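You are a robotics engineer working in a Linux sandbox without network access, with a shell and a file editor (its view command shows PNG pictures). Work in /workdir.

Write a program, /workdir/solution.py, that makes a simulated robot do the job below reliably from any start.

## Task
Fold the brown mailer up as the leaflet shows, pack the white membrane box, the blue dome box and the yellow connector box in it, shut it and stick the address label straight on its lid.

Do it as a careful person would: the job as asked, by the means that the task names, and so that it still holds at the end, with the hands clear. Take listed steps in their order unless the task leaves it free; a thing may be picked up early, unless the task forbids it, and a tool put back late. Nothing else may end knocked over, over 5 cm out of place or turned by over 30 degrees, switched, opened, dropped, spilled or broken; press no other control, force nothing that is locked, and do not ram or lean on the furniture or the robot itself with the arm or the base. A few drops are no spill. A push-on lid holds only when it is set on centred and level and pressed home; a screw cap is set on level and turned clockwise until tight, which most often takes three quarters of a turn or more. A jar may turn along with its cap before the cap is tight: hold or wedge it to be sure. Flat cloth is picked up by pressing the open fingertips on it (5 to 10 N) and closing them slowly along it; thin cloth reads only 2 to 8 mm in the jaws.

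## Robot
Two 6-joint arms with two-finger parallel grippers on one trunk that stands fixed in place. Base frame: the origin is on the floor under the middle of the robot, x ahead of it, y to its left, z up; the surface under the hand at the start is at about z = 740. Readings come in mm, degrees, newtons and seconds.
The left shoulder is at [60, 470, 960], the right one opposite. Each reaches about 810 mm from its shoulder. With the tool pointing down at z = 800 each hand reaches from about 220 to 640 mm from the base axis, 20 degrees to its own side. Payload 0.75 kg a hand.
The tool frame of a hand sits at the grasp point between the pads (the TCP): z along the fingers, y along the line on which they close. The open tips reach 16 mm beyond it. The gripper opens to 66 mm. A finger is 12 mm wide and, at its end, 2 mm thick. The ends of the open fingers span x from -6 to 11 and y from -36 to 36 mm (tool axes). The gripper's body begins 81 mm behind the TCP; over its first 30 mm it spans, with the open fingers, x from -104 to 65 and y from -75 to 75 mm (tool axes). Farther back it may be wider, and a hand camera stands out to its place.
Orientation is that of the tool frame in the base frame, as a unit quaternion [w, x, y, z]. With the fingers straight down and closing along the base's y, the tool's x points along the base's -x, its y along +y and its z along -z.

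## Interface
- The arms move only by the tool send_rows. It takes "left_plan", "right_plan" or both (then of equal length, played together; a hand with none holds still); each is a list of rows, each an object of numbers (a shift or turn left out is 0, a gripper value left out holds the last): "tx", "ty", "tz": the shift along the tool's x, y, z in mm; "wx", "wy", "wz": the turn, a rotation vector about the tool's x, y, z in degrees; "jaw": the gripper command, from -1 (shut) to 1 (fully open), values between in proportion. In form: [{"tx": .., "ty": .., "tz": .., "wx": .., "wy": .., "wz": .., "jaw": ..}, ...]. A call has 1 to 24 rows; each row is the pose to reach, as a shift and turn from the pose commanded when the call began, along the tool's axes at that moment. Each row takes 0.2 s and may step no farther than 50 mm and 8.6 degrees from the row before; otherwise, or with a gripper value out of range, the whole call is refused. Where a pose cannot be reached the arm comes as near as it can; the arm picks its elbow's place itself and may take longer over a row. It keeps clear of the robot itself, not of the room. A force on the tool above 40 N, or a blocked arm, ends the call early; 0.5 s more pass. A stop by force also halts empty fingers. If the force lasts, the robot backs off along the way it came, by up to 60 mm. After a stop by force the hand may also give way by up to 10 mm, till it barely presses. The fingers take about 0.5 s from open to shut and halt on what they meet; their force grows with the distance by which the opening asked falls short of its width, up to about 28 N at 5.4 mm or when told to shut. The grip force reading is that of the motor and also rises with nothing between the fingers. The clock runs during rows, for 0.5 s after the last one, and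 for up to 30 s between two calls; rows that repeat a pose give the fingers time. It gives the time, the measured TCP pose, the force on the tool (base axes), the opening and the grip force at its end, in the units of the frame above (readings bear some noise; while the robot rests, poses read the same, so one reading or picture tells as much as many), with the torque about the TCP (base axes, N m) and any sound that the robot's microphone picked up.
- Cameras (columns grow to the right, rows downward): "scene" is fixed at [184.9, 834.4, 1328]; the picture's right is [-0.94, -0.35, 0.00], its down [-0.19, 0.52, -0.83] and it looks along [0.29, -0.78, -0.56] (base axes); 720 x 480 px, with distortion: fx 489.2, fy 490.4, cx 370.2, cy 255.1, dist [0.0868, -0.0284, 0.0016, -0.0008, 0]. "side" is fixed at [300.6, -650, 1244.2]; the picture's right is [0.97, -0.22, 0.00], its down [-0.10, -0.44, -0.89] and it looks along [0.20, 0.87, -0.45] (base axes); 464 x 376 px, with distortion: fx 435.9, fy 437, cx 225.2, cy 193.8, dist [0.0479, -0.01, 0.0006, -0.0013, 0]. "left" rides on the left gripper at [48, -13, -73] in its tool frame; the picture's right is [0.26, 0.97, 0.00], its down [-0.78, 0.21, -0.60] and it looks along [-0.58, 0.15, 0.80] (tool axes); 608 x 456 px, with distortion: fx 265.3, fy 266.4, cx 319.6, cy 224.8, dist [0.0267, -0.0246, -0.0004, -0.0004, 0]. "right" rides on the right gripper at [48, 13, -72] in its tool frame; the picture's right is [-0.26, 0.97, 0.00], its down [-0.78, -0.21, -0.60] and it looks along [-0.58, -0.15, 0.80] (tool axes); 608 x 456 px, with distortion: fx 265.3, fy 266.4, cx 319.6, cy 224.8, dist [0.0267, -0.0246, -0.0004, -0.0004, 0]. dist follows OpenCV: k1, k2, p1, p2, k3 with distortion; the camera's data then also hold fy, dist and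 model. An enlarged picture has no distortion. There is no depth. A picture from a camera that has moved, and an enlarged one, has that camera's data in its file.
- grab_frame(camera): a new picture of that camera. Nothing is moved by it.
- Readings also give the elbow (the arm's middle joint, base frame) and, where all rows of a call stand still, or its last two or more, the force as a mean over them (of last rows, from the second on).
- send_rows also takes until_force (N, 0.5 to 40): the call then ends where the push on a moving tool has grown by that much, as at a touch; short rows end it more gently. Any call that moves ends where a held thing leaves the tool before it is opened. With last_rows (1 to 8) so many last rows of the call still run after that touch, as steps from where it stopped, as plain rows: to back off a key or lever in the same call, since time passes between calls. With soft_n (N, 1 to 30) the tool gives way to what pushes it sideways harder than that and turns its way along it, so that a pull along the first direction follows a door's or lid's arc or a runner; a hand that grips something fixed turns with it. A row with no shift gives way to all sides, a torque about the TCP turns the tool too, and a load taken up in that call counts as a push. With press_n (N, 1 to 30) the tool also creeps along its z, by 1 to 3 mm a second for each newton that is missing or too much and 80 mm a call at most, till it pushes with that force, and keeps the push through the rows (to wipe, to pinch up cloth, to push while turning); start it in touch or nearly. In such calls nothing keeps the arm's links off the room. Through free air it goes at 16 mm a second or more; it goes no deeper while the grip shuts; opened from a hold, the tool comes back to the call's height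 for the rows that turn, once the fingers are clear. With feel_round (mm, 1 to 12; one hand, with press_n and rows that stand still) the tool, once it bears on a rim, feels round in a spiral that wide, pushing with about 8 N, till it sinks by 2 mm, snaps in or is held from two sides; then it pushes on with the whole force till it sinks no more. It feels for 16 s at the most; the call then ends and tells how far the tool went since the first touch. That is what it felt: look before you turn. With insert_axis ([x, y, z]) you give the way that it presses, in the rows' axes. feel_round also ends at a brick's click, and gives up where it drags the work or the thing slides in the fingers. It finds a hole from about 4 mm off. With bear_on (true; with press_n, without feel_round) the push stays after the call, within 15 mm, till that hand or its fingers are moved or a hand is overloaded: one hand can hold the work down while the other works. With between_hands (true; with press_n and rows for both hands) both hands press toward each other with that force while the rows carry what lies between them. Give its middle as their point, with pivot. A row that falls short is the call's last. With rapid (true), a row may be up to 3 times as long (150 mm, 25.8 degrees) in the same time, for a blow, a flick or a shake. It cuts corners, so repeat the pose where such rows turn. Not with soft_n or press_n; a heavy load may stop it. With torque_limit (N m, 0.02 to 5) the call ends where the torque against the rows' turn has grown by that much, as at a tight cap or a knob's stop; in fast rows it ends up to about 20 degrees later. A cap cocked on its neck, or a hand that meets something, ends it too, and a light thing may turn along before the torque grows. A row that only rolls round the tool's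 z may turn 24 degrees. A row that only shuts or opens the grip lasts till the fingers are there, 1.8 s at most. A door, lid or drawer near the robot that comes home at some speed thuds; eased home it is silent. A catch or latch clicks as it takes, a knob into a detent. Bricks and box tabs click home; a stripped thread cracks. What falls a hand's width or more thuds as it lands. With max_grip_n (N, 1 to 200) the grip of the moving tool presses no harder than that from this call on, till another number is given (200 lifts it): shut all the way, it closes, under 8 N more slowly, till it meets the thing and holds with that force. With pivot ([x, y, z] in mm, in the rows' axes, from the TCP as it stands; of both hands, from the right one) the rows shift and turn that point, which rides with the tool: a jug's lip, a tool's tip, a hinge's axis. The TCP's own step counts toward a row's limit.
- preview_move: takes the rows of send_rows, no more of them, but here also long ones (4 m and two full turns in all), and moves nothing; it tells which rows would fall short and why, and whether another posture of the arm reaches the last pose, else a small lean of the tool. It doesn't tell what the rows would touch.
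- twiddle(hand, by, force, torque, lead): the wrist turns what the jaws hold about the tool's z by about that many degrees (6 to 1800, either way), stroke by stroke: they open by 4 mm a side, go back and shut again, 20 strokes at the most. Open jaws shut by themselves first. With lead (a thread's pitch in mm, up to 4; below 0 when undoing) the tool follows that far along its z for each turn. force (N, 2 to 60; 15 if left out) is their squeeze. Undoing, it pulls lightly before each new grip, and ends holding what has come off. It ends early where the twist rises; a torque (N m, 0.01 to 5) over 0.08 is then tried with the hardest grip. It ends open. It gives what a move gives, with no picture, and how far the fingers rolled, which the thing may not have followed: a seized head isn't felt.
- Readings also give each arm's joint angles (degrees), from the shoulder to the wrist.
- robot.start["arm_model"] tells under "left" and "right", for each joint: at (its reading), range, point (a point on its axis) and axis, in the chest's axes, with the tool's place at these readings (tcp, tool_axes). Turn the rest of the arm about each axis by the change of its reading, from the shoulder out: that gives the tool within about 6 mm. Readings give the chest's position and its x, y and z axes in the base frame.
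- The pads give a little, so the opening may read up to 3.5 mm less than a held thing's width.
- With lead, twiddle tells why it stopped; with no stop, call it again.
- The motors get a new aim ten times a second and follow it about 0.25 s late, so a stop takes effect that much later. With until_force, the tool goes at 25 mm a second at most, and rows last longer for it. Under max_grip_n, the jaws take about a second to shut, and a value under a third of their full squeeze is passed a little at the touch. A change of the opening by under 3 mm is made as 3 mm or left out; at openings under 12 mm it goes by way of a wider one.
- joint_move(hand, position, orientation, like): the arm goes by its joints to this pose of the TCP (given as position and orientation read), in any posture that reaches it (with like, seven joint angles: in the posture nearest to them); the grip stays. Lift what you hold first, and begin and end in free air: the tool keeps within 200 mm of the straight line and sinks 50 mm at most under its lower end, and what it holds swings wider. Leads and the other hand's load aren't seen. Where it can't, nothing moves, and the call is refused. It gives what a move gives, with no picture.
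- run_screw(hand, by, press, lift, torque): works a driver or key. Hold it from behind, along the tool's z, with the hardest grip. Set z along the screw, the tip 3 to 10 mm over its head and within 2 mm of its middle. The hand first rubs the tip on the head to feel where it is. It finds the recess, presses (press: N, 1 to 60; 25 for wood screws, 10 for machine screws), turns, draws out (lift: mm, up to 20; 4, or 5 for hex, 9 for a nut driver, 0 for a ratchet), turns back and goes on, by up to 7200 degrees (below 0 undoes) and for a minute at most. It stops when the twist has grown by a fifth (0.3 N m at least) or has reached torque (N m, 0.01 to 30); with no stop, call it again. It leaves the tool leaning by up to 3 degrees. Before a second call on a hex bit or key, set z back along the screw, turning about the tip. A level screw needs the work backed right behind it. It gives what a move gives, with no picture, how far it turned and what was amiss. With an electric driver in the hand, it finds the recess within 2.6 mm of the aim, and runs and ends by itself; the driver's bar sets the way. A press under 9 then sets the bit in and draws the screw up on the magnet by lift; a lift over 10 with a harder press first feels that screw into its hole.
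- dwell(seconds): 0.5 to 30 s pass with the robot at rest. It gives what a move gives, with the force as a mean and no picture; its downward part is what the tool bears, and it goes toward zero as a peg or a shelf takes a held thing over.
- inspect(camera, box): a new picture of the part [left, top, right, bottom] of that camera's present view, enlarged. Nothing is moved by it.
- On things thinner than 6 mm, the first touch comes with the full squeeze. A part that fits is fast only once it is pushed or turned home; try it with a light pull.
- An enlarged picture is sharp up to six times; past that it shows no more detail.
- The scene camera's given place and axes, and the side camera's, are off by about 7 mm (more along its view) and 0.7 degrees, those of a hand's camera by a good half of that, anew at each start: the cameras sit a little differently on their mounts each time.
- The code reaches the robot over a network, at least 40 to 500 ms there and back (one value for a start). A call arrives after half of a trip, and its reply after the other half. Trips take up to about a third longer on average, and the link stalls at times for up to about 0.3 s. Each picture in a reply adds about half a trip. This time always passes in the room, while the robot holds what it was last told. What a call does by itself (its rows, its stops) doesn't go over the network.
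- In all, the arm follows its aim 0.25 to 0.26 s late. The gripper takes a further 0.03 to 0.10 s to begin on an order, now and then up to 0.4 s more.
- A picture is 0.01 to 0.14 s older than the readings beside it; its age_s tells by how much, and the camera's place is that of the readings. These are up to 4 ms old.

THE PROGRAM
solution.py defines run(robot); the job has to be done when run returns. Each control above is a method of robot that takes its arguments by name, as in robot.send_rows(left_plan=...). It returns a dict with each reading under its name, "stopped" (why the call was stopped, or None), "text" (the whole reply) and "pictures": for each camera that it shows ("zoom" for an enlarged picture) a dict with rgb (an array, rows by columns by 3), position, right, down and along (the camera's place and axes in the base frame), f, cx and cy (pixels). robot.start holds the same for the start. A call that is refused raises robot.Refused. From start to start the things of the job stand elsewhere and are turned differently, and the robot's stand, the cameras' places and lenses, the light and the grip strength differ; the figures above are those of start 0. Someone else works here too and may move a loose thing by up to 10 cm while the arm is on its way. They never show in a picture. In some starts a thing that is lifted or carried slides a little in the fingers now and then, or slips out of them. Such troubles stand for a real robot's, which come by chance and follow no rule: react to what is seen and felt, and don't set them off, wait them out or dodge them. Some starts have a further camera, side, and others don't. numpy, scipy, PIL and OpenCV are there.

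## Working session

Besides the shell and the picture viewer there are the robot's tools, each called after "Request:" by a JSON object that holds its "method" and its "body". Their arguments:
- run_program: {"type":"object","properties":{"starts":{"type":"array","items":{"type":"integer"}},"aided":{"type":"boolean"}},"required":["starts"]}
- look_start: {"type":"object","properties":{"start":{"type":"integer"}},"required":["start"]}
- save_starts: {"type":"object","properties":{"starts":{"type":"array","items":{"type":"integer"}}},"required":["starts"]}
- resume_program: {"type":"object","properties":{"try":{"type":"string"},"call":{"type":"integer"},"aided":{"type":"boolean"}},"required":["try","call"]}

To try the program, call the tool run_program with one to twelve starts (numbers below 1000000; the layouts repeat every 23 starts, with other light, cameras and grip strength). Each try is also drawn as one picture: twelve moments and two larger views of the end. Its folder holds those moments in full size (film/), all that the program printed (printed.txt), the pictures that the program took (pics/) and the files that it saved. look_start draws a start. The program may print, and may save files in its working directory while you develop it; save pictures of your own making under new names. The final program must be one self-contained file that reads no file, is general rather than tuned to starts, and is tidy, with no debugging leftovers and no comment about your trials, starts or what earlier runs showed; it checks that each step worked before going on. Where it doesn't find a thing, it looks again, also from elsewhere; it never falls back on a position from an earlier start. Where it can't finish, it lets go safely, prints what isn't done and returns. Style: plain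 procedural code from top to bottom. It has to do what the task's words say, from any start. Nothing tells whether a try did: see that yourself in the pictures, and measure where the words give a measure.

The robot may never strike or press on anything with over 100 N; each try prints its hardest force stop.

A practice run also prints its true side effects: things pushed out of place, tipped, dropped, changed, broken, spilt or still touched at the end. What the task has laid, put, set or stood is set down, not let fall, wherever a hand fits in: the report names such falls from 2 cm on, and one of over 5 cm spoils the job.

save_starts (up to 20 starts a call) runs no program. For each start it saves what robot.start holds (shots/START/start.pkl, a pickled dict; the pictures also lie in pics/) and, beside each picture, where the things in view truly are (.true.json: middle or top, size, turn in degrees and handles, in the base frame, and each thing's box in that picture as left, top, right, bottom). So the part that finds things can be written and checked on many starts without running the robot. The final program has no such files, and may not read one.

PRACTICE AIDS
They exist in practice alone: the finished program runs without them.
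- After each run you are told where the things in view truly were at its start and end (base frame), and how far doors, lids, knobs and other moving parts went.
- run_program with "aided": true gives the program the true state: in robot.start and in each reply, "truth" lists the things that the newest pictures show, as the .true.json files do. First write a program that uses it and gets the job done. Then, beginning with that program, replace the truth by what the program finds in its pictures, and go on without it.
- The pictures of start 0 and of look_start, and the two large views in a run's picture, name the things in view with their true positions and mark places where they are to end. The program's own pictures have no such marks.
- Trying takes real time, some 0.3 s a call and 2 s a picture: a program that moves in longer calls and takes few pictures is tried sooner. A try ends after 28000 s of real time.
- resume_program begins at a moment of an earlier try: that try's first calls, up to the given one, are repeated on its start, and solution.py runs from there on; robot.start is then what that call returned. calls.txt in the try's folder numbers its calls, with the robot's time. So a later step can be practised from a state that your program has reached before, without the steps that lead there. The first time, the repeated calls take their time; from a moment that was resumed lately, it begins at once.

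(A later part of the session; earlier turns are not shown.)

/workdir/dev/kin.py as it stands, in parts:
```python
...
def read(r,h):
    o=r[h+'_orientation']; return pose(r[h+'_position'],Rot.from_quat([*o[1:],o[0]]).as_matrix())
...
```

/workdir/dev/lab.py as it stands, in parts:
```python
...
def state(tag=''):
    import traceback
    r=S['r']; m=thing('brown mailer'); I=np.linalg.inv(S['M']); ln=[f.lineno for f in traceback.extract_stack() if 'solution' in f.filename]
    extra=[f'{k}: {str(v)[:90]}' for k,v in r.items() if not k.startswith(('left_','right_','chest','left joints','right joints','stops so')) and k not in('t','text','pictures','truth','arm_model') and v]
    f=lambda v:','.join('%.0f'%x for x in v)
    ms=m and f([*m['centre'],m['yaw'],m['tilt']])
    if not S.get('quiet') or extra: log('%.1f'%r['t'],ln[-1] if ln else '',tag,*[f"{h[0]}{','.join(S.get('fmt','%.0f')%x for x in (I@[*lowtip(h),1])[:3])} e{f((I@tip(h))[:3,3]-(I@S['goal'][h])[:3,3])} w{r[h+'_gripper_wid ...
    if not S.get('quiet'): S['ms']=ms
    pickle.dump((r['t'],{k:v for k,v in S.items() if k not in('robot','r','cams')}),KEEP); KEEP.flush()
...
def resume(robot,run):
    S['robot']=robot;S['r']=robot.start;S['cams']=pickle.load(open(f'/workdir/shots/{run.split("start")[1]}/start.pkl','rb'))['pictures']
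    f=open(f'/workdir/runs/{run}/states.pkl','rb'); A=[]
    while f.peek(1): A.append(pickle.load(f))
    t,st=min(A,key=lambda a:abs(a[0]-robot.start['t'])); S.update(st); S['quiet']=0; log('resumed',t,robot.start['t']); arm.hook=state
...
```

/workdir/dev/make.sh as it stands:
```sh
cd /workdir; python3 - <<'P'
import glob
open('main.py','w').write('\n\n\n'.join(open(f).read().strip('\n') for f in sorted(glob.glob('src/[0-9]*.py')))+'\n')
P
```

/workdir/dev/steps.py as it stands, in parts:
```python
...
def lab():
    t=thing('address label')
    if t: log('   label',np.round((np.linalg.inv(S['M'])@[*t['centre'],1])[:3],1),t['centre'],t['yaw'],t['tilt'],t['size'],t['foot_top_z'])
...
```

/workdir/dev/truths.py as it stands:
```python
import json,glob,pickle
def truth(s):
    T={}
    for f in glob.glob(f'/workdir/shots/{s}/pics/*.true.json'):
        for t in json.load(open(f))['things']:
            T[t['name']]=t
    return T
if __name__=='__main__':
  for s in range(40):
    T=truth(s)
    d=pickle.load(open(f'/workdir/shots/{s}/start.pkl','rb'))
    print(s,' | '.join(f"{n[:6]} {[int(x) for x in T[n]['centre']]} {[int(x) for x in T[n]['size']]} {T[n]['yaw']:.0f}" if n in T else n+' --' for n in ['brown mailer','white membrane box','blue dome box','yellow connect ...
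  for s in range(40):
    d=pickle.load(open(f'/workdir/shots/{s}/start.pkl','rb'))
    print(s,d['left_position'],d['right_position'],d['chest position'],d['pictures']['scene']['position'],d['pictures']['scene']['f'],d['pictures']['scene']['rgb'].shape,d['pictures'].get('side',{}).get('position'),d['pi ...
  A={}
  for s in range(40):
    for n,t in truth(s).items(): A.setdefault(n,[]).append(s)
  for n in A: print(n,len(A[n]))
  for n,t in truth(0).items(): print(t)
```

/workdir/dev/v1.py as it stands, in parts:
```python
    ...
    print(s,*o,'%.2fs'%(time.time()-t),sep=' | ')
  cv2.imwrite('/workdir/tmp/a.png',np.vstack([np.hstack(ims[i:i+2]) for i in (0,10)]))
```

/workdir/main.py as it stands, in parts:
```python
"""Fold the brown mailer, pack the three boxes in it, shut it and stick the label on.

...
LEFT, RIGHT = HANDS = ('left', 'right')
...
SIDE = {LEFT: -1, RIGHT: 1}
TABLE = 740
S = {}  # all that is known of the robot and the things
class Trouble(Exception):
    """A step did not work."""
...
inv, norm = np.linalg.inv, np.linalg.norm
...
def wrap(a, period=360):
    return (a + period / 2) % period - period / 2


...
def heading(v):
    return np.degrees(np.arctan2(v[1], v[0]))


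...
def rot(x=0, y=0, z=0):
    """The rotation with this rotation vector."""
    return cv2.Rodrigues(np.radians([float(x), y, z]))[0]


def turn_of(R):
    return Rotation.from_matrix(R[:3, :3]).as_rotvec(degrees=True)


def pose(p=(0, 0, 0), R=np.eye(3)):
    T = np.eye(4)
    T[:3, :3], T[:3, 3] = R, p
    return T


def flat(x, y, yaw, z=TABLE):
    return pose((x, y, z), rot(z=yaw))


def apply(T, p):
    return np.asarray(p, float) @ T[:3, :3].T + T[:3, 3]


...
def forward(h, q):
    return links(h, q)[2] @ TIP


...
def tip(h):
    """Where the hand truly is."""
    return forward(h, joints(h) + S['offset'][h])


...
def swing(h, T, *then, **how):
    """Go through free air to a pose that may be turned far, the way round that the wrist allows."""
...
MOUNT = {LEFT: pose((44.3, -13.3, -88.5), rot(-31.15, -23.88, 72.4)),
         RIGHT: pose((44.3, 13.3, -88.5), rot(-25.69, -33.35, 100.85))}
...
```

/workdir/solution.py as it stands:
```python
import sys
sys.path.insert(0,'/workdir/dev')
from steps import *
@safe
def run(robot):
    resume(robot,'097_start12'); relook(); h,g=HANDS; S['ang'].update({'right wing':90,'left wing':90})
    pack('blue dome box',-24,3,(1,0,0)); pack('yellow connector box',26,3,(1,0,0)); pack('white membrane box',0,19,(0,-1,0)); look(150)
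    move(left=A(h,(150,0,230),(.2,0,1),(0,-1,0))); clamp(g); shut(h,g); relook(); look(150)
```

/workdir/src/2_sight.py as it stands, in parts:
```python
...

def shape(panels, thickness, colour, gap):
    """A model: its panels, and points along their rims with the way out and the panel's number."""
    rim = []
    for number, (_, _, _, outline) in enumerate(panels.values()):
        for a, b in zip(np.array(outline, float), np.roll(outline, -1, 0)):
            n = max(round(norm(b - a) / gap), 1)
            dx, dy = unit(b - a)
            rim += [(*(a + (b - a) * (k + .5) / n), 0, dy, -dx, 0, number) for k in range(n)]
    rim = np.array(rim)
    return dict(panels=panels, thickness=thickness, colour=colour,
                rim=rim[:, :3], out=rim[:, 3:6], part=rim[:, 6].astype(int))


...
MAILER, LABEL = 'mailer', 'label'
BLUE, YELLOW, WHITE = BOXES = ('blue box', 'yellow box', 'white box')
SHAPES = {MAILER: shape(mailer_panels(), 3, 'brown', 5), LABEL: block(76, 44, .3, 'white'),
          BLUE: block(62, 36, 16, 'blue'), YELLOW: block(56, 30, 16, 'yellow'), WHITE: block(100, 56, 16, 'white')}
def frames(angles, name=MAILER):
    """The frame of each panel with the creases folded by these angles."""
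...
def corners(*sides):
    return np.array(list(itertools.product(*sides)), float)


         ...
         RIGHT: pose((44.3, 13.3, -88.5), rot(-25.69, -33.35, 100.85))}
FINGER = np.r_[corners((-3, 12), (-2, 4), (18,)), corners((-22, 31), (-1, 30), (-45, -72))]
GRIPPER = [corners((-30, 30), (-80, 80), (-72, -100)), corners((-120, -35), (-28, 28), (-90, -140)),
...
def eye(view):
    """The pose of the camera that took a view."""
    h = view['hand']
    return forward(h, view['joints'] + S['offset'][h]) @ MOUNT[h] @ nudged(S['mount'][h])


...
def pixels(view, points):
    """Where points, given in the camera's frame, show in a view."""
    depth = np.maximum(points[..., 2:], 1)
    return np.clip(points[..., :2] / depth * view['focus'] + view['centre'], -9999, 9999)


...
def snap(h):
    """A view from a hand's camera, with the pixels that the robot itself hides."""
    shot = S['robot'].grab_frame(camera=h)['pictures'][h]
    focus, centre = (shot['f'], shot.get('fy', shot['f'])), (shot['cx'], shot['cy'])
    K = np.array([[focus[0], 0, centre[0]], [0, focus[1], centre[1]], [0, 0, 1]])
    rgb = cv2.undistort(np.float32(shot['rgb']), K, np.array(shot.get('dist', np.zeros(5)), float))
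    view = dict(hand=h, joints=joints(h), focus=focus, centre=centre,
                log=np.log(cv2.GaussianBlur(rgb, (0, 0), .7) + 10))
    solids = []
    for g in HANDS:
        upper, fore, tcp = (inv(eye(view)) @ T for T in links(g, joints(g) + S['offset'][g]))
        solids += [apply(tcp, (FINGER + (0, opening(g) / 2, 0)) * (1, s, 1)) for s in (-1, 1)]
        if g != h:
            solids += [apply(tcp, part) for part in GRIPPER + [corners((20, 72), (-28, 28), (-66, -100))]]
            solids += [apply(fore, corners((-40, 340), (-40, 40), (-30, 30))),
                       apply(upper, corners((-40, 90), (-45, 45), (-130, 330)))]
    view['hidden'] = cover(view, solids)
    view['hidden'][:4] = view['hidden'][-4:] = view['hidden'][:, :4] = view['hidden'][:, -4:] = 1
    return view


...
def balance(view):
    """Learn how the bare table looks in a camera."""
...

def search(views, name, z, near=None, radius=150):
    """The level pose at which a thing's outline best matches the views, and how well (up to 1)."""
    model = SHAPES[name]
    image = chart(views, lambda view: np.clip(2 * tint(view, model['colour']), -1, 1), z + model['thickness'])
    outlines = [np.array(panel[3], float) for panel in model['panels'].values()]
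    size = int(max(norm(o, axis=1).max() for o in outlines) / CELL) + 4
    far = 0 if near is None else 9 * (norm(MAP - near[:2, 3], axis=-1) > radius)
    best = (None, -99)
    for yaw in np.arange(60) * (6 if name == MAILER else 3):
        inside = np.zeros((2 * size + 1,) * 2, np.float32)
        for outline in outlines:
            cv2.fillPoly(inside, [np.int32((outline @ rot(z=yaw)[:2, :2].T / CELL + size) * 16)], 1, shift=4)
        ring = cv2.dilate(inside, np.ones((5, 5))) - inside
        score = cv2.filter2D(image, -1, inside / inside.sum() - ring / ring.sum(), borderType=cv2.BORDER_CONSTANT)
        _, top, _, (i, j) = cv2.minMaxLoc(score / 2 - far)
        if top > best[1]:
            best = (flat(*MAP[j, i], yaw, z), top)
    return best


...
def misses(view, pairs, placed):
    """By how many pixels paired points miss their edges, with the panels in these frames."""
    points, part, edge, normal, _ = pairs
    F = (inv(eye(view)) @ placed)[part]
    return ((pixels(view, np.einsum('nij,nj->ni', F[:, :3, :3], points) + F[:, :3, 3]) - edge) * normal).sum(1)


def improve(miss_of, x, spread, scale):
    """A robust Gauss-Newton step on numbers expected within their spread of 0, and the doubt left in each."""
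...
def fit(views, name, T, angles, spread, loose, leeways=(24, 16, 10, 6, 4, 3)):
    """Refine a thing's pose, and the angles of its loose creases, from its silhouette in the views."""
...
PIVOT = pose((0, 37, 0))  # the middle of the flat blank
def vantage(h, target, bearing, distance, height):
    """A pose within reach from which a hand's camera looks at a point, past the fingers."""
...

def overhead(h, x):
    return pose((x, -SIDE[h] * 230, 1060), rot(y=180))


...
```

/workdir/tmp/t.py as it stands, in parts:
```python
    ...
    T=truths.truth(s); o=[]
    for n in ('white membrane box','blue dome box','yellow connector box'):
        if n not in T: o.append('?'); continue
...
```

View /workdir/start0/pics/000_scene.png

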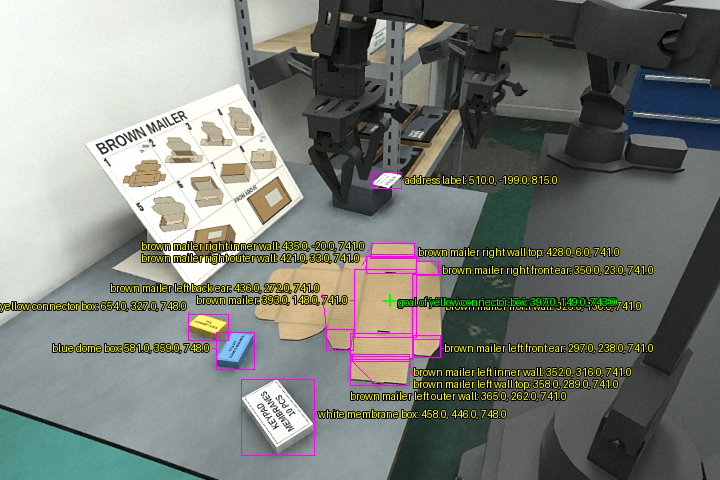

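```bash
cd /workdir; grep -A7 -n "^def at\|^def down\|^def sph" dev/kin.py | head -50; cat dev/geo.py; cat dev/dry.py; ls runs/098_start12; head -5 runs/098_start12/calls.txt; nproc; df -h /workdir | tail -1
```

```text
34:def down(spin=0,tilt=0,az=0):
35-    "fingers down, turned by spin about the vertical, then leant so that they point toward az"
36-    return rot([np.sin(np.radians(az)),-np.cos(np.radians(az)),0],tilt)@rot('z',spin)@rot('y',180)
37-def quat(R):
38-    q=Rot.from_matrix(R).as_quat(); return [float(v) for v in (q[3],*q[:3])]
39-def mix(A,B,f):
40-    return pose(A[:3,3]+f*(B[:3,3]-A[:3,3]),A[:3,:3]@unrv(f*rv(A[:3,:3].T@B[:3,:3])))
41-def row(C,T,jaw=None):
--
47:def at(h,p,body,jaw,side=0):
48-    "mailer-frame pose, written for the right hand and mirrored for the left"
49-    z=-unit(body); y=unit(jaw-z*(z@jaw)); T=pose(np.array(p,float)-side*y,np.c_[np.cross(y,z),y,z])
50-    return T if h=='right' else np.diag([-1,1,1,1])@T@np.diag([1,-1,1,1])
51-def cs(a): return np.cos(np.radians(a))
52-def sn(a): return np.sin(np.radians(a))
53:def sph(az,tilt): return np.array([cs(az)*sn(tilt),sn(az)*sn(tilt),cs(tilt)])
"offline clearance model"
from kin import *
from scipy.spatial import ConvexHull
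import itertools
def box(x,y,z): return np.array(list(itertools.product(x,y,z)),float)
def hull(V,step=8):
    H=ConvexHull(V); pts=[]
    for s in H.simplices:
        a,b,c=V[s]; n=int(max(np.linalg.norm(a-b),np.linalg.norm(a-c),np.linalg.norm(b-c))/step)+1
        pts+=[a+(b-a)*i/n+(c-a)*j/n for i in range(n+1) for j in range(n+1-i)]
    pts=np.array(pts); _,i=np.unique(np.round(pts/step*1.3),axis=0,return_index=True)
    return dict(V=V,eq=np.unique(H.equations.round(5),axis=0),pts=np.r_[V,pts[i]],tri=H.simplices)
FING={s:hull(np.r_[box((-1,9),(0,2*s),(16.5,)),box((-20,29),(3*s,27*s),(-50,)),box((-18,18),(5*s,27*s),(-72,))],5) for s in (1,-1)}
BODY={'rail':hull(np.r_[box((-25,20),(-75,75),(-72,-96)),box((35,),(-20,20),(-92,-96))]),'motor':hull(box((-38,18),(-17,17),(-96,-132))),
 'd405':hull(np.r_[box((-105,),(-23,23),(-95,)),box((-114,),(-23,23),(-117,)),box((-70,),(-23,23),(-135,)),box((-40,),(-15,15),(-112,-132))]),'wrist':hull(box((-32,28),(-30,30),(-132,-222)),12)}
CAM={h:hull(box((47,67),(s*3,s*23),(-72,-94))) for h,s in SIDE.items()}
FORE=hull(box((0,320),(-32,32),(-22,22)),20)
def parts(h,q,w):
    T=fk(h,q); P={k:(v,T) for k,v in BODY.items()}; P['cam']=(CAM[h],T)
    for s in (1,-1): P['f%+d'%s]=(FING[s],T@pose([0,s*w/2,0],np.eye(3)))
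    R=rot('z',SIDE[h]*q[0])@rot('y',q[1]); P['fore']=(FORE,pose(SHOULDER[h]+R@[59.55,0,300],R@rot('y',q[2]-90)))
    return P
def d1(a,b):
    D=np.linalg.inv(b[1])@a[1]; p=a[0]['pts']@D[:3,:3].T+D[:3,3]; e=b[0]['eq']
    return (p@e[:,:3].T+e[:,3]).max(1).min()
def gap(A,B):
    best=(1e9,'','')
    for n,a in A.items():
        ca=a[1][:3,:3]@a[0]['V'].mean(0)+a[1][:3,3]; ra=np.linalg.norm(a[0]['V']-a[0]['V'].mean(0),axis=1).max()
        for m,b in B.items():
            cb=b[1][:3,:3]@b[0]['V'].mean(0)+b[1][:3,3]; rb=np.linalg.norm(b[0]['V']-b[0]['V'].mean(0),axis=1).max()
            if np.linalg.norm(ca-cb)-ra-rb>min(best[0],60): continue
            d=d1(a,b) if rb>300 else min(d1(a,b),d1(b,a))
            if d<best[0]: best=(d,n,m)
    return best
PLAT={'platform':(hull(box((-300,170),(-600,600),(795,833)),400),np.eye(4))}
TABLE={'table':(hull(box((200,900),(-600,600),(700,740)),400),np.eye(4))}
def report(qs,ws,extra={}):
    P={h:parts(h,qs[h],ws[h]) for h in qs}; out=[]
    if len(P)==2: out.append(('hands',*gap(P['left'],P['right'])))
    for h in P:
        out.append((h,*gap(P[h],PLAT))); out.append((h,*gap({k:v for k,v in P[h].items() if k[0:2] not in('f+','f-')},{**TABLE,**extra})))
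        q=qs[h]; out.append((h,min(70-q[1],q[2]-11,175-abs(q[3]),126-q[4],abs(q[4])-5,175-abs(q[5]))*2,'joint',str(q.round())))
    return out
from boxmodel import PANELS,frames
CARD={n:hull(np.array([(x,y,z) for x,y in v[3] for z in (-1.5,1.5)]),10) for n,v in PANELS.items()}
def card(M,ang): return {n:(CARD[n],M@F) for n,F in frames(ang).items()}
"dry run of solution.py on a perfect robot: clearances and limits only"
import sys,os,pickle
sys.path[:0]=['/workdir/dev','/workdir']; os.chdir('/workdir/tmp')
from geo import *
import truths
s=int(sys.argv[1])
SEEN={}
class Fake:
    def __init__(self):
        self.start=pickle.load(open(f'/workdir/shots/{s}/start.pkl','rb')); self.start['truth']=list(truths.truth(s).values())
        self.q={h:joints(self.start,h) for h in SIDE}; self.c={h:fk(h,self.q[h]) for h in SIDE}; self.w={h:66 for h in SIDE}; self.t=0;self.n=0
    def rep(self):
        r={'t':self.t,'truth':self.start['truth'],'stopped':None,'text':''}
        for h in SIDE:
            r[h+'_joint angles']=list(np.insert(self.q[h],2,0)); r[h+'_position']=fk(h,self.q[h])[:3,3]; r[h+'_gripper_width']=self.w[h]
        return r
    def check(self,W):
        import traceback
        ln=[f.lineno for f in traceback.extract_stack() if 'solution' in f.filename or 'steps' in f.filename][:2]
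        bad=[f'{w[0]} {w[2]}-{w[3]} {w[1]:.0f}' for w in W.values() if w[1]<(20 if w[2]=="joint" else 25 if w[3]=="platform" else 8)]
        import re; key=lambda b:(tuple(ln),re.sub(r'\[.*','',b) if 'joint' in b else b.rsplit(' ',1)[0]); val=lambda b:float(b.split()[-1])
        bad=[b for b in bad if val(b)<SEEN.get(key(b),99)-5]; SEEN.update({key(b):val(b) for b in bad})
        if bad: print('line',ln,*bad,sep=' | ')
    def joint_move(self,hand,position,orientation,**k):
        self.c[hand]=read({'h_position':position,'h_orientation':orientation},'h'); self.q[hand]=ik(hand,self.c[hand]); self.t+=2; return self.rep()
    def send_rows(self,**k):
        import arm
        H=[h for h in SIDE if h+'_plan' in k]; c0=dict(self.c); W={}; n=len(k[H[0]+'_plan'])
        for i in range(n):
            for h in H:
                r=k[h+'_plan'][i]; self.c[h]=c0[h]@pose([r['tx'],r['ty'],r['tz']],unrv([r['wx'],r['wy'],r['wz']]))
                q=ik(h,self.c[h],self.q[h]); q=q+arm.sag(q)-np.degrees(arm.lever(h,q)@arm.S['push'][h]/arm.STIFF); self.q[h]=np.clip(self.q[h],q-arm.DRAG,q+arm.DRAG)
                if 'jaw' in r: self.w[h]=33*(r['jaw']+1)
            if (n-1-i)%2==0:
              for j,w in enumerate(report({h:self.q[h]+arm.S['off'][h] for h in SIDE},self.w,card(arm.S['M'],arm.S.get('ang',{})))):
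                if j not in W or w[1]<W[j][1]: W[j]=w
        self.check(W); self.t+=.2*n+.6; return self.rep()
    def inspect(self,**k): return self.rep()
    def grab_frame(self,**k): return self.rep()
    def dwell(self,seconds): self.t+=seconds; return self.rep()
import solution
f=Fake(); solution.run(f); print('time',round(f.t))
calls.txt
film
film.png
out.txt
pics
printed.txt
solution.py
states.pkl
1 0.8 s joint_move
2 1.5 s joint_move
3 3.7 s send_rows
4 4.8 s send_rows
5 6.7 s send_rows
2
/dev/vda        252G  2.3G   79G   3% /
```

```bash
cd /workdir; python3 - <<'P'
s=open('src/2_sight.py').read()
i=s.index('def overhead(h, x):')
s=s[:i]+'''def overhead(h, x=290):
    return pose((x, -SIDE[h] * 230, 1060), rot(y=180))


def survey():
    """Views of the whole table."""
    views = []
    for x in (480, 290):
        for h in (RIGHT, LEFT):
            swing(h, overhead(h, x), jaw=66)
        views += [snap(h) for h in HANDS]
    return views


def blank_in(view):
    """The flat blank as a single view shows it, free in all six ways."""
    T, _ = search([view], MAILER, TABLE, S[MAILER], 70, 18)
    return fit([view], MAILER, T, {}, (30, 30, 15, 4, 4, 8), {}, (30, 24, 16, 10, 6, 4, 3, 3))


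def calibrate():
    """Find the blank, and from views of it the offsets of the arms' joints and of their cameras."""
    spread = np.r_[[1, .6, .6, 2, 2, 3, 3, 3, 5, .4, .4, .4] * 2, 40, 40, 8]

    def miss_of(x):
        for h, part in zip(HANDS, (x[:12], x[12:24])):
            S['offset'][h], S['mount'][h] = part[:6], part[6:]
        placed = S[MAILER] @ flat(*x[24:], 0) @ np.array(list(frames({}).values()))
        return np.concatenate([misses(view, pairs, placed) for view, pairs in seen])

    for _ in range(3):
        views, seen = survey(), []
        for view in views[2:]:
            balance(view)
        S[MAILER], score = search(views, MAILER, TABLE)
        if score < .3:
            continue
        for h in HANDS:
            for place in ((0, 200, 330), (70, 140, 205), (130, 20, 280), (0, 0, 230),
                          (-130, 20, 280), (-70, 140, 205), (0, 220, 200)):
                swing(h, vantage(h, (S[MAILER] @ PIVOT)[:3, 3], *place))
                view = snap(h)
                found = blank_in(view)
                if found['share'] > .6 and found['hits'] > 40:
                    seen.append((view, found['pairs'][0]))
            swing(h, overhead(h))
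        if min(sum(view['hand'] == h for view, _ in seen) for h in HANDS) < 5:
            continue
        x = np.zeros(len(spread))
        for scale in (30, 10, 3, 1, 1):
            x, _ = improve(miss_of, x, spread, scale)
        agreement = np.mean(abs(miss_of(x)) < 1.5)
        S[MAILER] = S[MAILER] @ flat(*x[24:], 0)
        if agreement > .85:
            return
    raise Trouble('the views of the mailer do not agree')
'''
s=s.replace('''def search(views, name, z, near=None, radius=150):''','''def search(views, name, z, near=None, radius=150, turn=180):''')
s=s.replace('''    for yaw in np.arange(60) * (6 if name == MAILER else 3):
''','''    for yaw in np.arange(60) * (6 if name == MAILER else 3):
        if near is not None and abs(wrap(yaw - heading(near[:, 0]))) > turn:
            continue
''')
s=s.replace("corners((-3, 12), (-2, 4), (18,))","corners((-4, 13), (-3, 5), (20,))")
open('src/2_sight.py','w').write(s)
P
cat > src/3_job.py <<'P'
def begin(robot):
    S.clear()
    S.update(robot=robot, reply=robot.start, clicks=0, adrift=set(HANDS), command={}, grey={}, angles={})
    for key, size in (('offset', 6), ('mount', 6), ('way', 6), ('push', 3)):
        S[key] = {h: np.zeros(size) for h in HANDS}
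    S['goal'] = {h: tip(h) for h in HANDS}


STEPS = [('find', calibrate)]
P
cat > dev/harness.py <<'P'
"development wrapper round main.py: logs against the truth, keeps views and states"
import sys,pickle,copy,traceback,time,os
sys.path[:0]=['/workdir','/workdir/dev']
import main
from main import *
np.set_printoptions(suppress=True,precision=1,linewidth=220,floatmode='fixed')
cv2.setNumThreads(1)
H=dict(n=0,truth={},seen={},level=1,t=0)
def log(*a): print(*a,file=H.get('out'),flush=True)
def f0(v,f='%.0f'): return ','.join(f%x for x in v)
def snapshot(): return copy.deepcopy({k:(v if k!='reply' else {a:b for a,b in v.items() if a!='pictures'}) for k,v in S.items() if k not in('robot','views')})
def where():
    skip=('play','step','move','swing','run','snap','<listcomp>','<lambda>','wait','<module>')
    return '>'.join(f'{f.name}:{f.lineno}' for f in [f for f in traceback.extract_stack() if f.filename.endswith('main.py') and f.name not in skip][-2:])
NAMES={'brown mailer':MAILER,'white membrane box':WHITE,'blue dome box':BLUE,'yellow connector box':YELLOW,'address label':LABEL}
def panel(n):
    n=n[len('brown mailer '):]
    for a,b in (('wall top','top'),(' wall',''),('lid wing','wing'),(' flap','')): n=n.replace(a,b)
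    return n
def digest(truth):
    D={'angles':{}}
    for t in truth or []:
        if t['name'] in NAMES: D[NAMES[t['name']]]=(*t['centre'],t['yaw'],t['tilt'])
        elif t['name'].startswith('brown mailer') and 'now' in t: D['angles'][panel(t['name'])]=t['now']
    return D
def short(n): return ''.join(w[0] for w in n.split()) if ' ' in n else n
class Proxy:
    def __init__(s,robot): s.robot=robot; s.start=robot.start; s.Refused=robot.Refused
    def __getattr__(s,name):
        def call(**k):
            r=getattr(s.robot,name)(**k); H['n']+=1; H['t']=r.get('t',H['t']); D=digest(r.get('truth')); H['truth']=D
            if name in('grab_frame','inspect'):
                shot={a:b for a,b in list(r['pictures'].values())[0].items() if a!='rgb'}
                pickle.dump(dict(n=H['n'],hand=k['camera'],shot=shot,reply={a:b for a,b in r.items() if a!='pictures'},S=snapshot(),truth=D,where=where()),H['views']); H['views'].flush()
                cv2.imwrite('v%03d.png'%H['n'],np.uint8(list(r['pictures'].values())[0]['rgb'])[:,:,::-1],[cv2.IMWRITE_PNG_COMPRESSION,1])
                return r
            extra=[f'{a}: {str(v)[:100]}' for a,v in r.items() if not a.startswith(('left_','right_','chest','left joints','right joints','stops so')) and a not in('t','text','pictures','truth','arm_model') and v]
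            new={a:v for a,v in D['angles'].items() if abs(v-H['seen'].get(a,0))>1.5}; H['seen'].update(new)
            hs=[h for h in HANDS if h+'_plan' in k or k.get('hand')==h]; I=inv(S.get(MAILER,np.eye(4))); o=[]
            for h in hs:
                T=forward(h,np.delete(r[h+'_joint angles'],2)+S['offset'][h]); F=r[h+'_contact_force']
                o.append(f"{h[0]}{f0((I@T)[:3,3])} e{f0((I@T-I@S['goal'][h])[:3,3])} w{r[h+'_gripper_width']:.0f}/{r[h+'_grip_force']:.0f}"+(' F'+f0(F) if norm(F)>7 else ''))
            m=D.get(MAILER); ms=f0(m) if m and m!=H.get('m') else ''; H['m']=m or H.get('m')
            print('#%d %.0f'%(H['n'],H['t']),where(),*o,ms,*sorted('%s=%.0f'%(short(a),v) for a,v in new.items()),*extra,file=H['full'],flush=True)
            if extra: log('#%d'%H['n'],where(),*o,*extra)
            return r
        return call
class Both:
    def __init__(s,*f): s.f=f
    def write(s,x): [f.write(x) for f in s.f]
    def flush(s): [f.flush() for f in s.f]
def errors(name,T):
    t=H['truth'].get(name)
    if not t: return '?'
    return f0([*(T[:2,3]-t[:2]),wrap(heading(T[:,0])-t[3],360 if name==MAILER else 180)],'%.1f')
def go(robot,first=0,last=None,resume=None,then=None):
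    H['full']=open('full.txt','w'); H['out']=Both(open('out.txt','w'),H['full']); H['views']=open('views.pkl','wb'); keep=open('states.pkl','wb')
    begin(Proxy(robot))
    if resume:
        import glob; A=[]
        for d in glob.glob(f'/workdir/runs/{resume}_*'): A+=load(d+'/states.pkl')
        a=min(A,key=lambda a:abs(a['t']-robot.start['t'])); S.update(a['S']); H['n']=a['n']; S['reply']=robot.start
        first=[s[0] for s in main.STEPS].index(a['next']); log('resumed',a['next'],a['t'],robot.start['t'])
    try:
        for i,(what,do,*args) in list(enumerate(main.STEPS))[first:]:
            pickle.dump(dict(t=H['t'] or robot.start['t'],n=H['n'],next=what,S=snapshot()),keep); keep.flush()
            log('==',what,'#%d %.0fs cpu %.0f'%(H['n'],H['t'],time.process_time()))
            if what==last: break
            do(*args)
        if then: then()
    except Exception as e:
        log('FAIL',repr(e)[:300],*[f'{f.name}:{f.lineno}' for f in traceback.extract_tb(e.__traceback__) if f.filename.endswith(('main.py','harness.py','solution.py'))][1:])
    pickle.dump(dict(t=H['t'],n=H['n'],next=None,S=snapshot()),open('end.pkl','wb'))
    log('end #%d %.0fs cpu %.0f'%(H['n'],H['t'],time.process_time()))
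def load(fn):
    f=open(fn,'rb'); A=[]
    while f.peek(1): A.append(pickle.load(f))
    return A
class Replay:
    def __init__(s,d,rec): s.d,s.rec=d,rec
    def grab_frame(s,camera):
        return {**s.rec['reply'],'pictures':{camera:{**s.rec['shot'],'rgb':cv2.imread('%s/v%03d.png'%(s.d,s.rec['n']))[:,:,::-1]}}}
def view_of(d,rec,**over):
    S.clear(); S.update(copy.deepcopy(rec['S'])); S.update(over); S['robot']=Replay(d,rec); H['truth']=rec['truth']; return snap(rec['hand'])
def draw(view,pairs=()):
    im=np.clip(np.exp(view['log'])-10,0,255)[:,:,::-1].astype(np.uint8).copy(); im[view['hidden']>0,0]=np.minimum(im[view['hidden']>0,0].astype(int)+70,255)
    for v in pairs:
        for e in v[2]: cv2.circle(im,tuple(np.int32(e*16).tolist()),20,(0,0,255),-1,cv2.LINE_AA,4)
    return im
def wire(im,view,name,T,angles={},colour=(0,255,0)):
    m=SHAPES[name]
    for n,F in frames(angles,name).items():
        P=apply(inv(eye(view))@T@F,[(x,y,m['thickness']) for x,y in m['panels'][n][3]])
        if P[:,2].min()>10: cv2.polylines(im,[np.int32(pixels(view,P)*16)],True,colour,1,cv2.LINE_AA,4)
    return im
def sheet(ims,cols=3,w=456,fn='/workdir/tmp/a.png'):
    ims=[cv2.resize(i,(w,w*i.shape[0]//i.shape[1]),interpolation=cv2.INTER_AREA) for i in ims]; ims+=[ims[0]*0]*(-len(ims)%cols)
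    cv2.imwrite(fn,np.vstack([np.hstack(ims[i:i+cols]) for i in range(0,len(ims),cols)]))
P
bash dev/make.sh
cat > solution.py <<'P'
import sys
sys.path.insert(0,'/workdir/dev')
from harness import *
def run(robot):
    def then():
        log(errors(MAILER,S[MAILER]),*[np.round(S[k][h],2) for k in ('offset','mount') for h in HANDS])
    go(robot,then=then)
P
```

```text
(no output)
```

Request:
{"method": "run_program", "body": {"starts": [12], "aided": true}}

```text
start 12: the program ran to its end; ended at 34 s after 40 calls; force stops 0; side effects: none; picture: runs/099_start12/film.png
truly, at the start (base frame, mm): brown mailer middle [395.0, 18.0, 741.0], turned -88.0 degrees; white membrane box middle [310.0, 208.0, 748.0], turned -102.0 degrees; brown mailer inside top [399.0, 18.0, 743.0], turned -88.0 degrees; blue dome box middle [494.0, 276.0, 748.0], turned -14.0 degrees; yellow connector box middle [623.0, 177.0, 748.0], turned -95.0 degrees; address label middle [299.0, -358.0, 815.0], turned -80.0 degrees; brown mailer right front ear middle [328.0, -95.0, 741.0], turned to -0.0 degrees (shut 90.0, open 0.0); brown mailer right outer wall middle [400.0, -100.0, 741.0], turned to -0.0 degrees (shut 90.0, open 0.0); brown mailer right wall top middle [401.0, -128.0, 741.0], turned to 0.0 degrees (shut 90.0, open 0.0); brown mailer right inner wall middle [402.0, -155.0, 741.0], turned to 0.0 degrees (shut 90.0, open 0.0); brown mailer front wall middle [322.0, 15.0, 741.0], turned to 0.0 degrees (shut 90.0, open 0.0); brown mailer right back ear middle [471.0, -90.0, 741.0], turned to 0.0 degrees (shut 90.0, open 0.0); brown mailer back wall middle [468.0, 21.0, 741.0], turned to -0.0 degrees (shut 90.0, open 0.0); brown mailer left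 inner wall middle [388.0, 191.0, 741.0], turned to 0.0 degrees (shut 90.0, open 0.0); brown mailer left wall top middle [389.0, 164.0, 741.0], turned to 0.0 degrees (shut 90.0, open 0.0); brown mailer right lid wing middle [544.0, -76.0, 741.0], turned to 0.0 degrees (shut 90.0, open 0.0)
truly, at the end (base frame, mm): brown mailer middle [395.0, 18.0, 741.0], turned -88.0 degrees; white membrane box middle [310.0, 208.0, 748.0], turned -102.0 degrees; brown mailer inside top [399.0, 18.0, 743.0], turned -88.0 degrees; blue dome box middle [494.0, 276.0, 748.0], turned -14.0 degrees; yellow connector box middle [623.0, 177.0, 748.0], turned -95.0 degrees; address label middle [299.0, -358.0, 815.0], turned -80.0 degrees; label feeder middle [359.0, -348.0, 777.0], turned -80.0 degrees; brown mailer left inner wall middle [388.0, 191.0, 741.0], turned to 0.0 degrees (shut 90.0, open 0.0); brown mailer left front ear middle [319.0, 126.0, 741.0], turned to -0.0 degrees (shut 90.0, open 0.0); brown mailer right inner wall middle [402.0, -155.0, 741.0], turned to 0.0 degrees (shut 90.0, open 0.0); brown mailer left wall top middle [389.0, 164.0, 741.0], turned to 0.0 degrees (shut 90.0, open 0.0); brown mailer right front ear middle [328.0, -95.0, 741.0], turned to -0.0 degrees (shut 90.0, open 0.0); brown mailer right wall top middle [401.0, -128.0, 741.0], turned to 0.0 degrees (shut 90.0, open 0.0); brown mailer left outer wall middle [390.0, 136.0, 741.0], turned to -0.0 degrees (shut 90.0, open 0.0); brown mailer right outer wall middle [400.0, -100.0, 741.0], turned to -0.0 degrees (shut 90.0, open 0.0); brown mailer left back ear middle [462.0, 131.0, 741.0], turned to 0.0 degrees (shut 90.0, open 0.0)
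truly, parts that move: brown mailer right front ear turns from 90 (shut) to 0 (open) degrees: -0 at the start, -0 to -0 on the way, -0 at the end; brown mailer right outer wall turns from 90 (shut) to 0 (open) degrees: -0 at the start, -0 to -0 on the way, -0 at the end; brown mailer right wall top turns from 90 (shut) to 0 (open) degrees: 0 at the start, 0 to 0 on the way, 0 at the end; brown mailer right inner wall turns from 90 (shut) to 0 (open) degrees: 0 at the start, 0 to 0 on the way, 0 at the end; brown mailer front wall turns from 90 (shut) to 0 (open) degrees: 0 at the start, 0 to 0 on the way, 0 at the end; brown mailer right back ear turns from 90 (shut) to 0 (open) degrees: 0 at the start, 0 to 0 on the way, 0 at the end; brown mailer back wall turns from 90 (shut) to 0 (open) degrees: -0 at the start, -0 to -0 on the way, -0 at the end; brown mailer left inner wall turns from 90 (shut) to 0 (open) degrees: 0 at the start, 0 to 0 on the way, 0 at the end
```

```bash
cd /workdir; d=$(ls -d runs/*/ | tail -1); cat $d/full.txt; ls $d $d/pics | head -60
```

```text
== find #0 0s cpu 0
#1 1 survey:571>anchor:173 r336,-88,991 e-0,-1,0 w66/0 395,18,741,-88,0
#2 2 calibrate:593>survey:571 r481,-232,1058 e1,-2,-2 w66/0 
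#3 3 survey:571>anchor:173 l397,270,1039 e-0,1,0 w66/0 
#4 4 calibrate:593>survey:571 l479,228,1058 e-1,-2,-2 w66/0 F-6,2,-3 
#7 6 calibrate:593>survey:571 r291,-226,1062 e1,4,2 w66/0 
#8 7 calibrate:593>survey:571 l292,229,1061 e2,-1,1 w66/0 
#11 9 calibrate:602 l-114,-49,247 e1,0,-0 w66/0 
#13 10 calibrate:602 l25,-40,125 e3,-1,-0 w66/0 
#15 12 calibrate:602 l7,38,177 e-1,5,-4 w66/0 F5,-7,0 
#17 14 calibrate:602 l-45,6,142 e1,1,1 w66/0 
#19 16 calibrate:602 l-17,29,178 e1,-0,-3 w66/0 F3,-6,-0 
#21 18 calibrate:602 l-93,72,128 e-5,5,-1 w66/0 
#23 19 calibrate:602 l-114,-50,136 e0,-1,-0 w66/0 
#25 21 calibrate:607 l-222,-95,322 e-0,-1,2 w66/0 
#26 22 calibrate:602 r115,-49,249 e-2,-1,2 w66/0 
#28 24 calibrate:602 r88,71,130 e1,2,1 w66/0 
#30 25 calibrate:602 r15,28,177 e-2,-2,-4 w66/0 
#32 27 calibrate:602 r59,-1,142 e2,2,-2 w66/0 
#34 30 calibrate:602 r2,25,178 e-1,0,-3 w66/0 F5,6,-0 
#36 31 calibrate:602 r-12,-50,126 e-1,-2,-1 w66/0 
#38 33 calibrate:602 r114,-44,135 e-2,3,-1 w66/0 
#40 34 calibrate:607 r238,-95,321 e-0,-1,1 w66/0 
0.0,1.4,1.0 [ 0.1  0.1 -0.3 -0.2  0.6  3.9] [ 1.4  0.2 -0.4 -2.3 -1.0 -3.2] [ 2.0  0.2 10.2  0.1  0.3  0.1] [-1.8  1.8 -6.7 -0.3 -0.1 -0.1]
end #40 34s cpu 3
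runs/099_start12/:
calls.txt
end.pkl
film
film.png
full.txt
out.txt
pics
printed.txt
solution.py
states.pkl
v005.png
v006.png
v009.png
v010.png
v012.png
v014.png
v016.png
v018.png
v020.png
v022.png
v024.png
v027.png
v029.png
v031.png
v033.png
v035.png
v037.png
v039.png
views.pkl

runs/099_start12//pics:
000_left.json
000_left.png
000_right.json
000_right.png
000_scene.json
000_scene.png
000_side.json
000_side.png
005_left.json
005_left.png
006_right.json
006_right.png
010_left.json
010_left.png
011_right.json
011_right.png
013_left.json
013_left.png
015_left.json
015_left.png
018_left.json
018_left.png
020_left.json
020_left.png
022_left.json
022_left.png
025_left.json
025_left.png
```

```bash
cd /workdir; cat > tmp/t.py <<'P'
import sys; sys.path.insert(0,'/workdir/dev')
from harness import *
d='/workdir/runs/099_start12'; R=load(d+'/views.pkl'); E=pickle.load(open(d+'/end.pkl','rb'))['S']
print([k for k in R[0]['reply']], R[0]['reply']['text'][:300])
ims=[]
for r in R:
    v=view_of(d,r,offset=E['offset'],mount=E['mount'],grey=E['grey']); h=r['hand']; s=r['shot']
    C=pose(s['position'],np.c_[s['right'],s['down'],s['along']]); D=inv(forward(h,v['joints'])@MOUNT[h])@C
    print(r['n'],h,np.round(D[:3,3],2).tolist(),np.round(turn_of(D),2).tolist(),v['joints'])
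    ims.append(wire(draw(v),v,MAILER,E[MAILER]))
sheet([ims[i] for i in (0,1,2,3,5,6,7,12,16)],3,500)
P
python3 tmp/t.py
```

```text
['stopped', 'text', 'taken', 'truth'] taken
5 left [-0.27, 0.55, 1.51] [-0.03, -0.03, -0.1] [ 29.6  29.3  44.8   0.3 105.8  29.6]
6 right [-1.29, 0.12, -0.91] [-0.02, -0.0, -0.16] [ 29.3  29.6  44.3  -0.1 106.3  29.3]
9 left [0.34, 0.12, 1.47] [0.01, -0.01, -0.07] [45.9 -4.3 91.7 -0.4 92.3 45.9]
10 right [-1.47, 0.28, -0.79] [0.03, -0.04, -0.2] [46.2 -4.2 91.4 -0.2 92.2 46.1]
12 left [1.09, 0.31, 2.39] [-0.18, -0.19, -0.05] [48.9 12.5 84.9  6.0 75.8 -7.2]
14 left [-0.81, 0.19, 2.0] [-0.1, 0.02, -0.18] [62.9 41.6 61.3 -9.8 70.0 79.5]
16 left [-0.25, -0.73, 1.06] [-0.02, 0.13, -0.0] [ 47.7  37.6  60.6  13.1  65.7 121.6]
18 left [1.18, 0.35, 1.29] [-0.04, -0.08, 0.06] [49.5 41.0 58.7  5.6 80.9 -5.8]
20 left [1.19, -0.91, 1.3] [-0.1, -0.12, 0.09] [  59.8   35.3   65.7  -22.9   68.0 -112.9]
22 left [1.06, -1.01, 1.89] [-0.26, -0.2, -0.16] [ 38.6  38.7  66.2  12.8  71.0 -87.0]
24 left [1.57, -1.18, 0.86] [-0.05, 0.05, -0.2] [ 48.8  10.4 113.9  11.6  32.9 -17.1]
27 right [-0.37, 0.27, -0.68] [-0.0, 0.06, -0.03] [50.1 15.0 81.0  6.0 77.2 -6.7]
29 right [0.28, 0.72, -0.33] [-0.08, 0.19, -0.11] [ 40.3  41.7  60.4  12.7  73.9 -85.9]
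31 right [0.73, 0.44, -1.55] [0.08, 0.04, -0.04] [  60.8   38.4   60.4  -22.5   70.0 -113.9]
33 right [0.1, -0.65, -1.3] [0.09, 0.04, 0.17] [50.1 37.1 65.7  5.9 74.2 -7.2]
35 right [-0.8, 1.17, -0.15] [-0.03, -0.18, -0.01] [ 48.7  34.2  67.6  15.3  58.5 118.1]
37 right [-2.05, 0.73, -0.19] [-0.1, -0.02, -0.24] [ 64.0  38.2  67.8 -10.4  63.3  79.4]
39 right [-0.46, -0.08, -1.94] [0.02, 0.17, -0.08] [ 49.5  13.2 109.9  11.3  34.2 -16.1]
```

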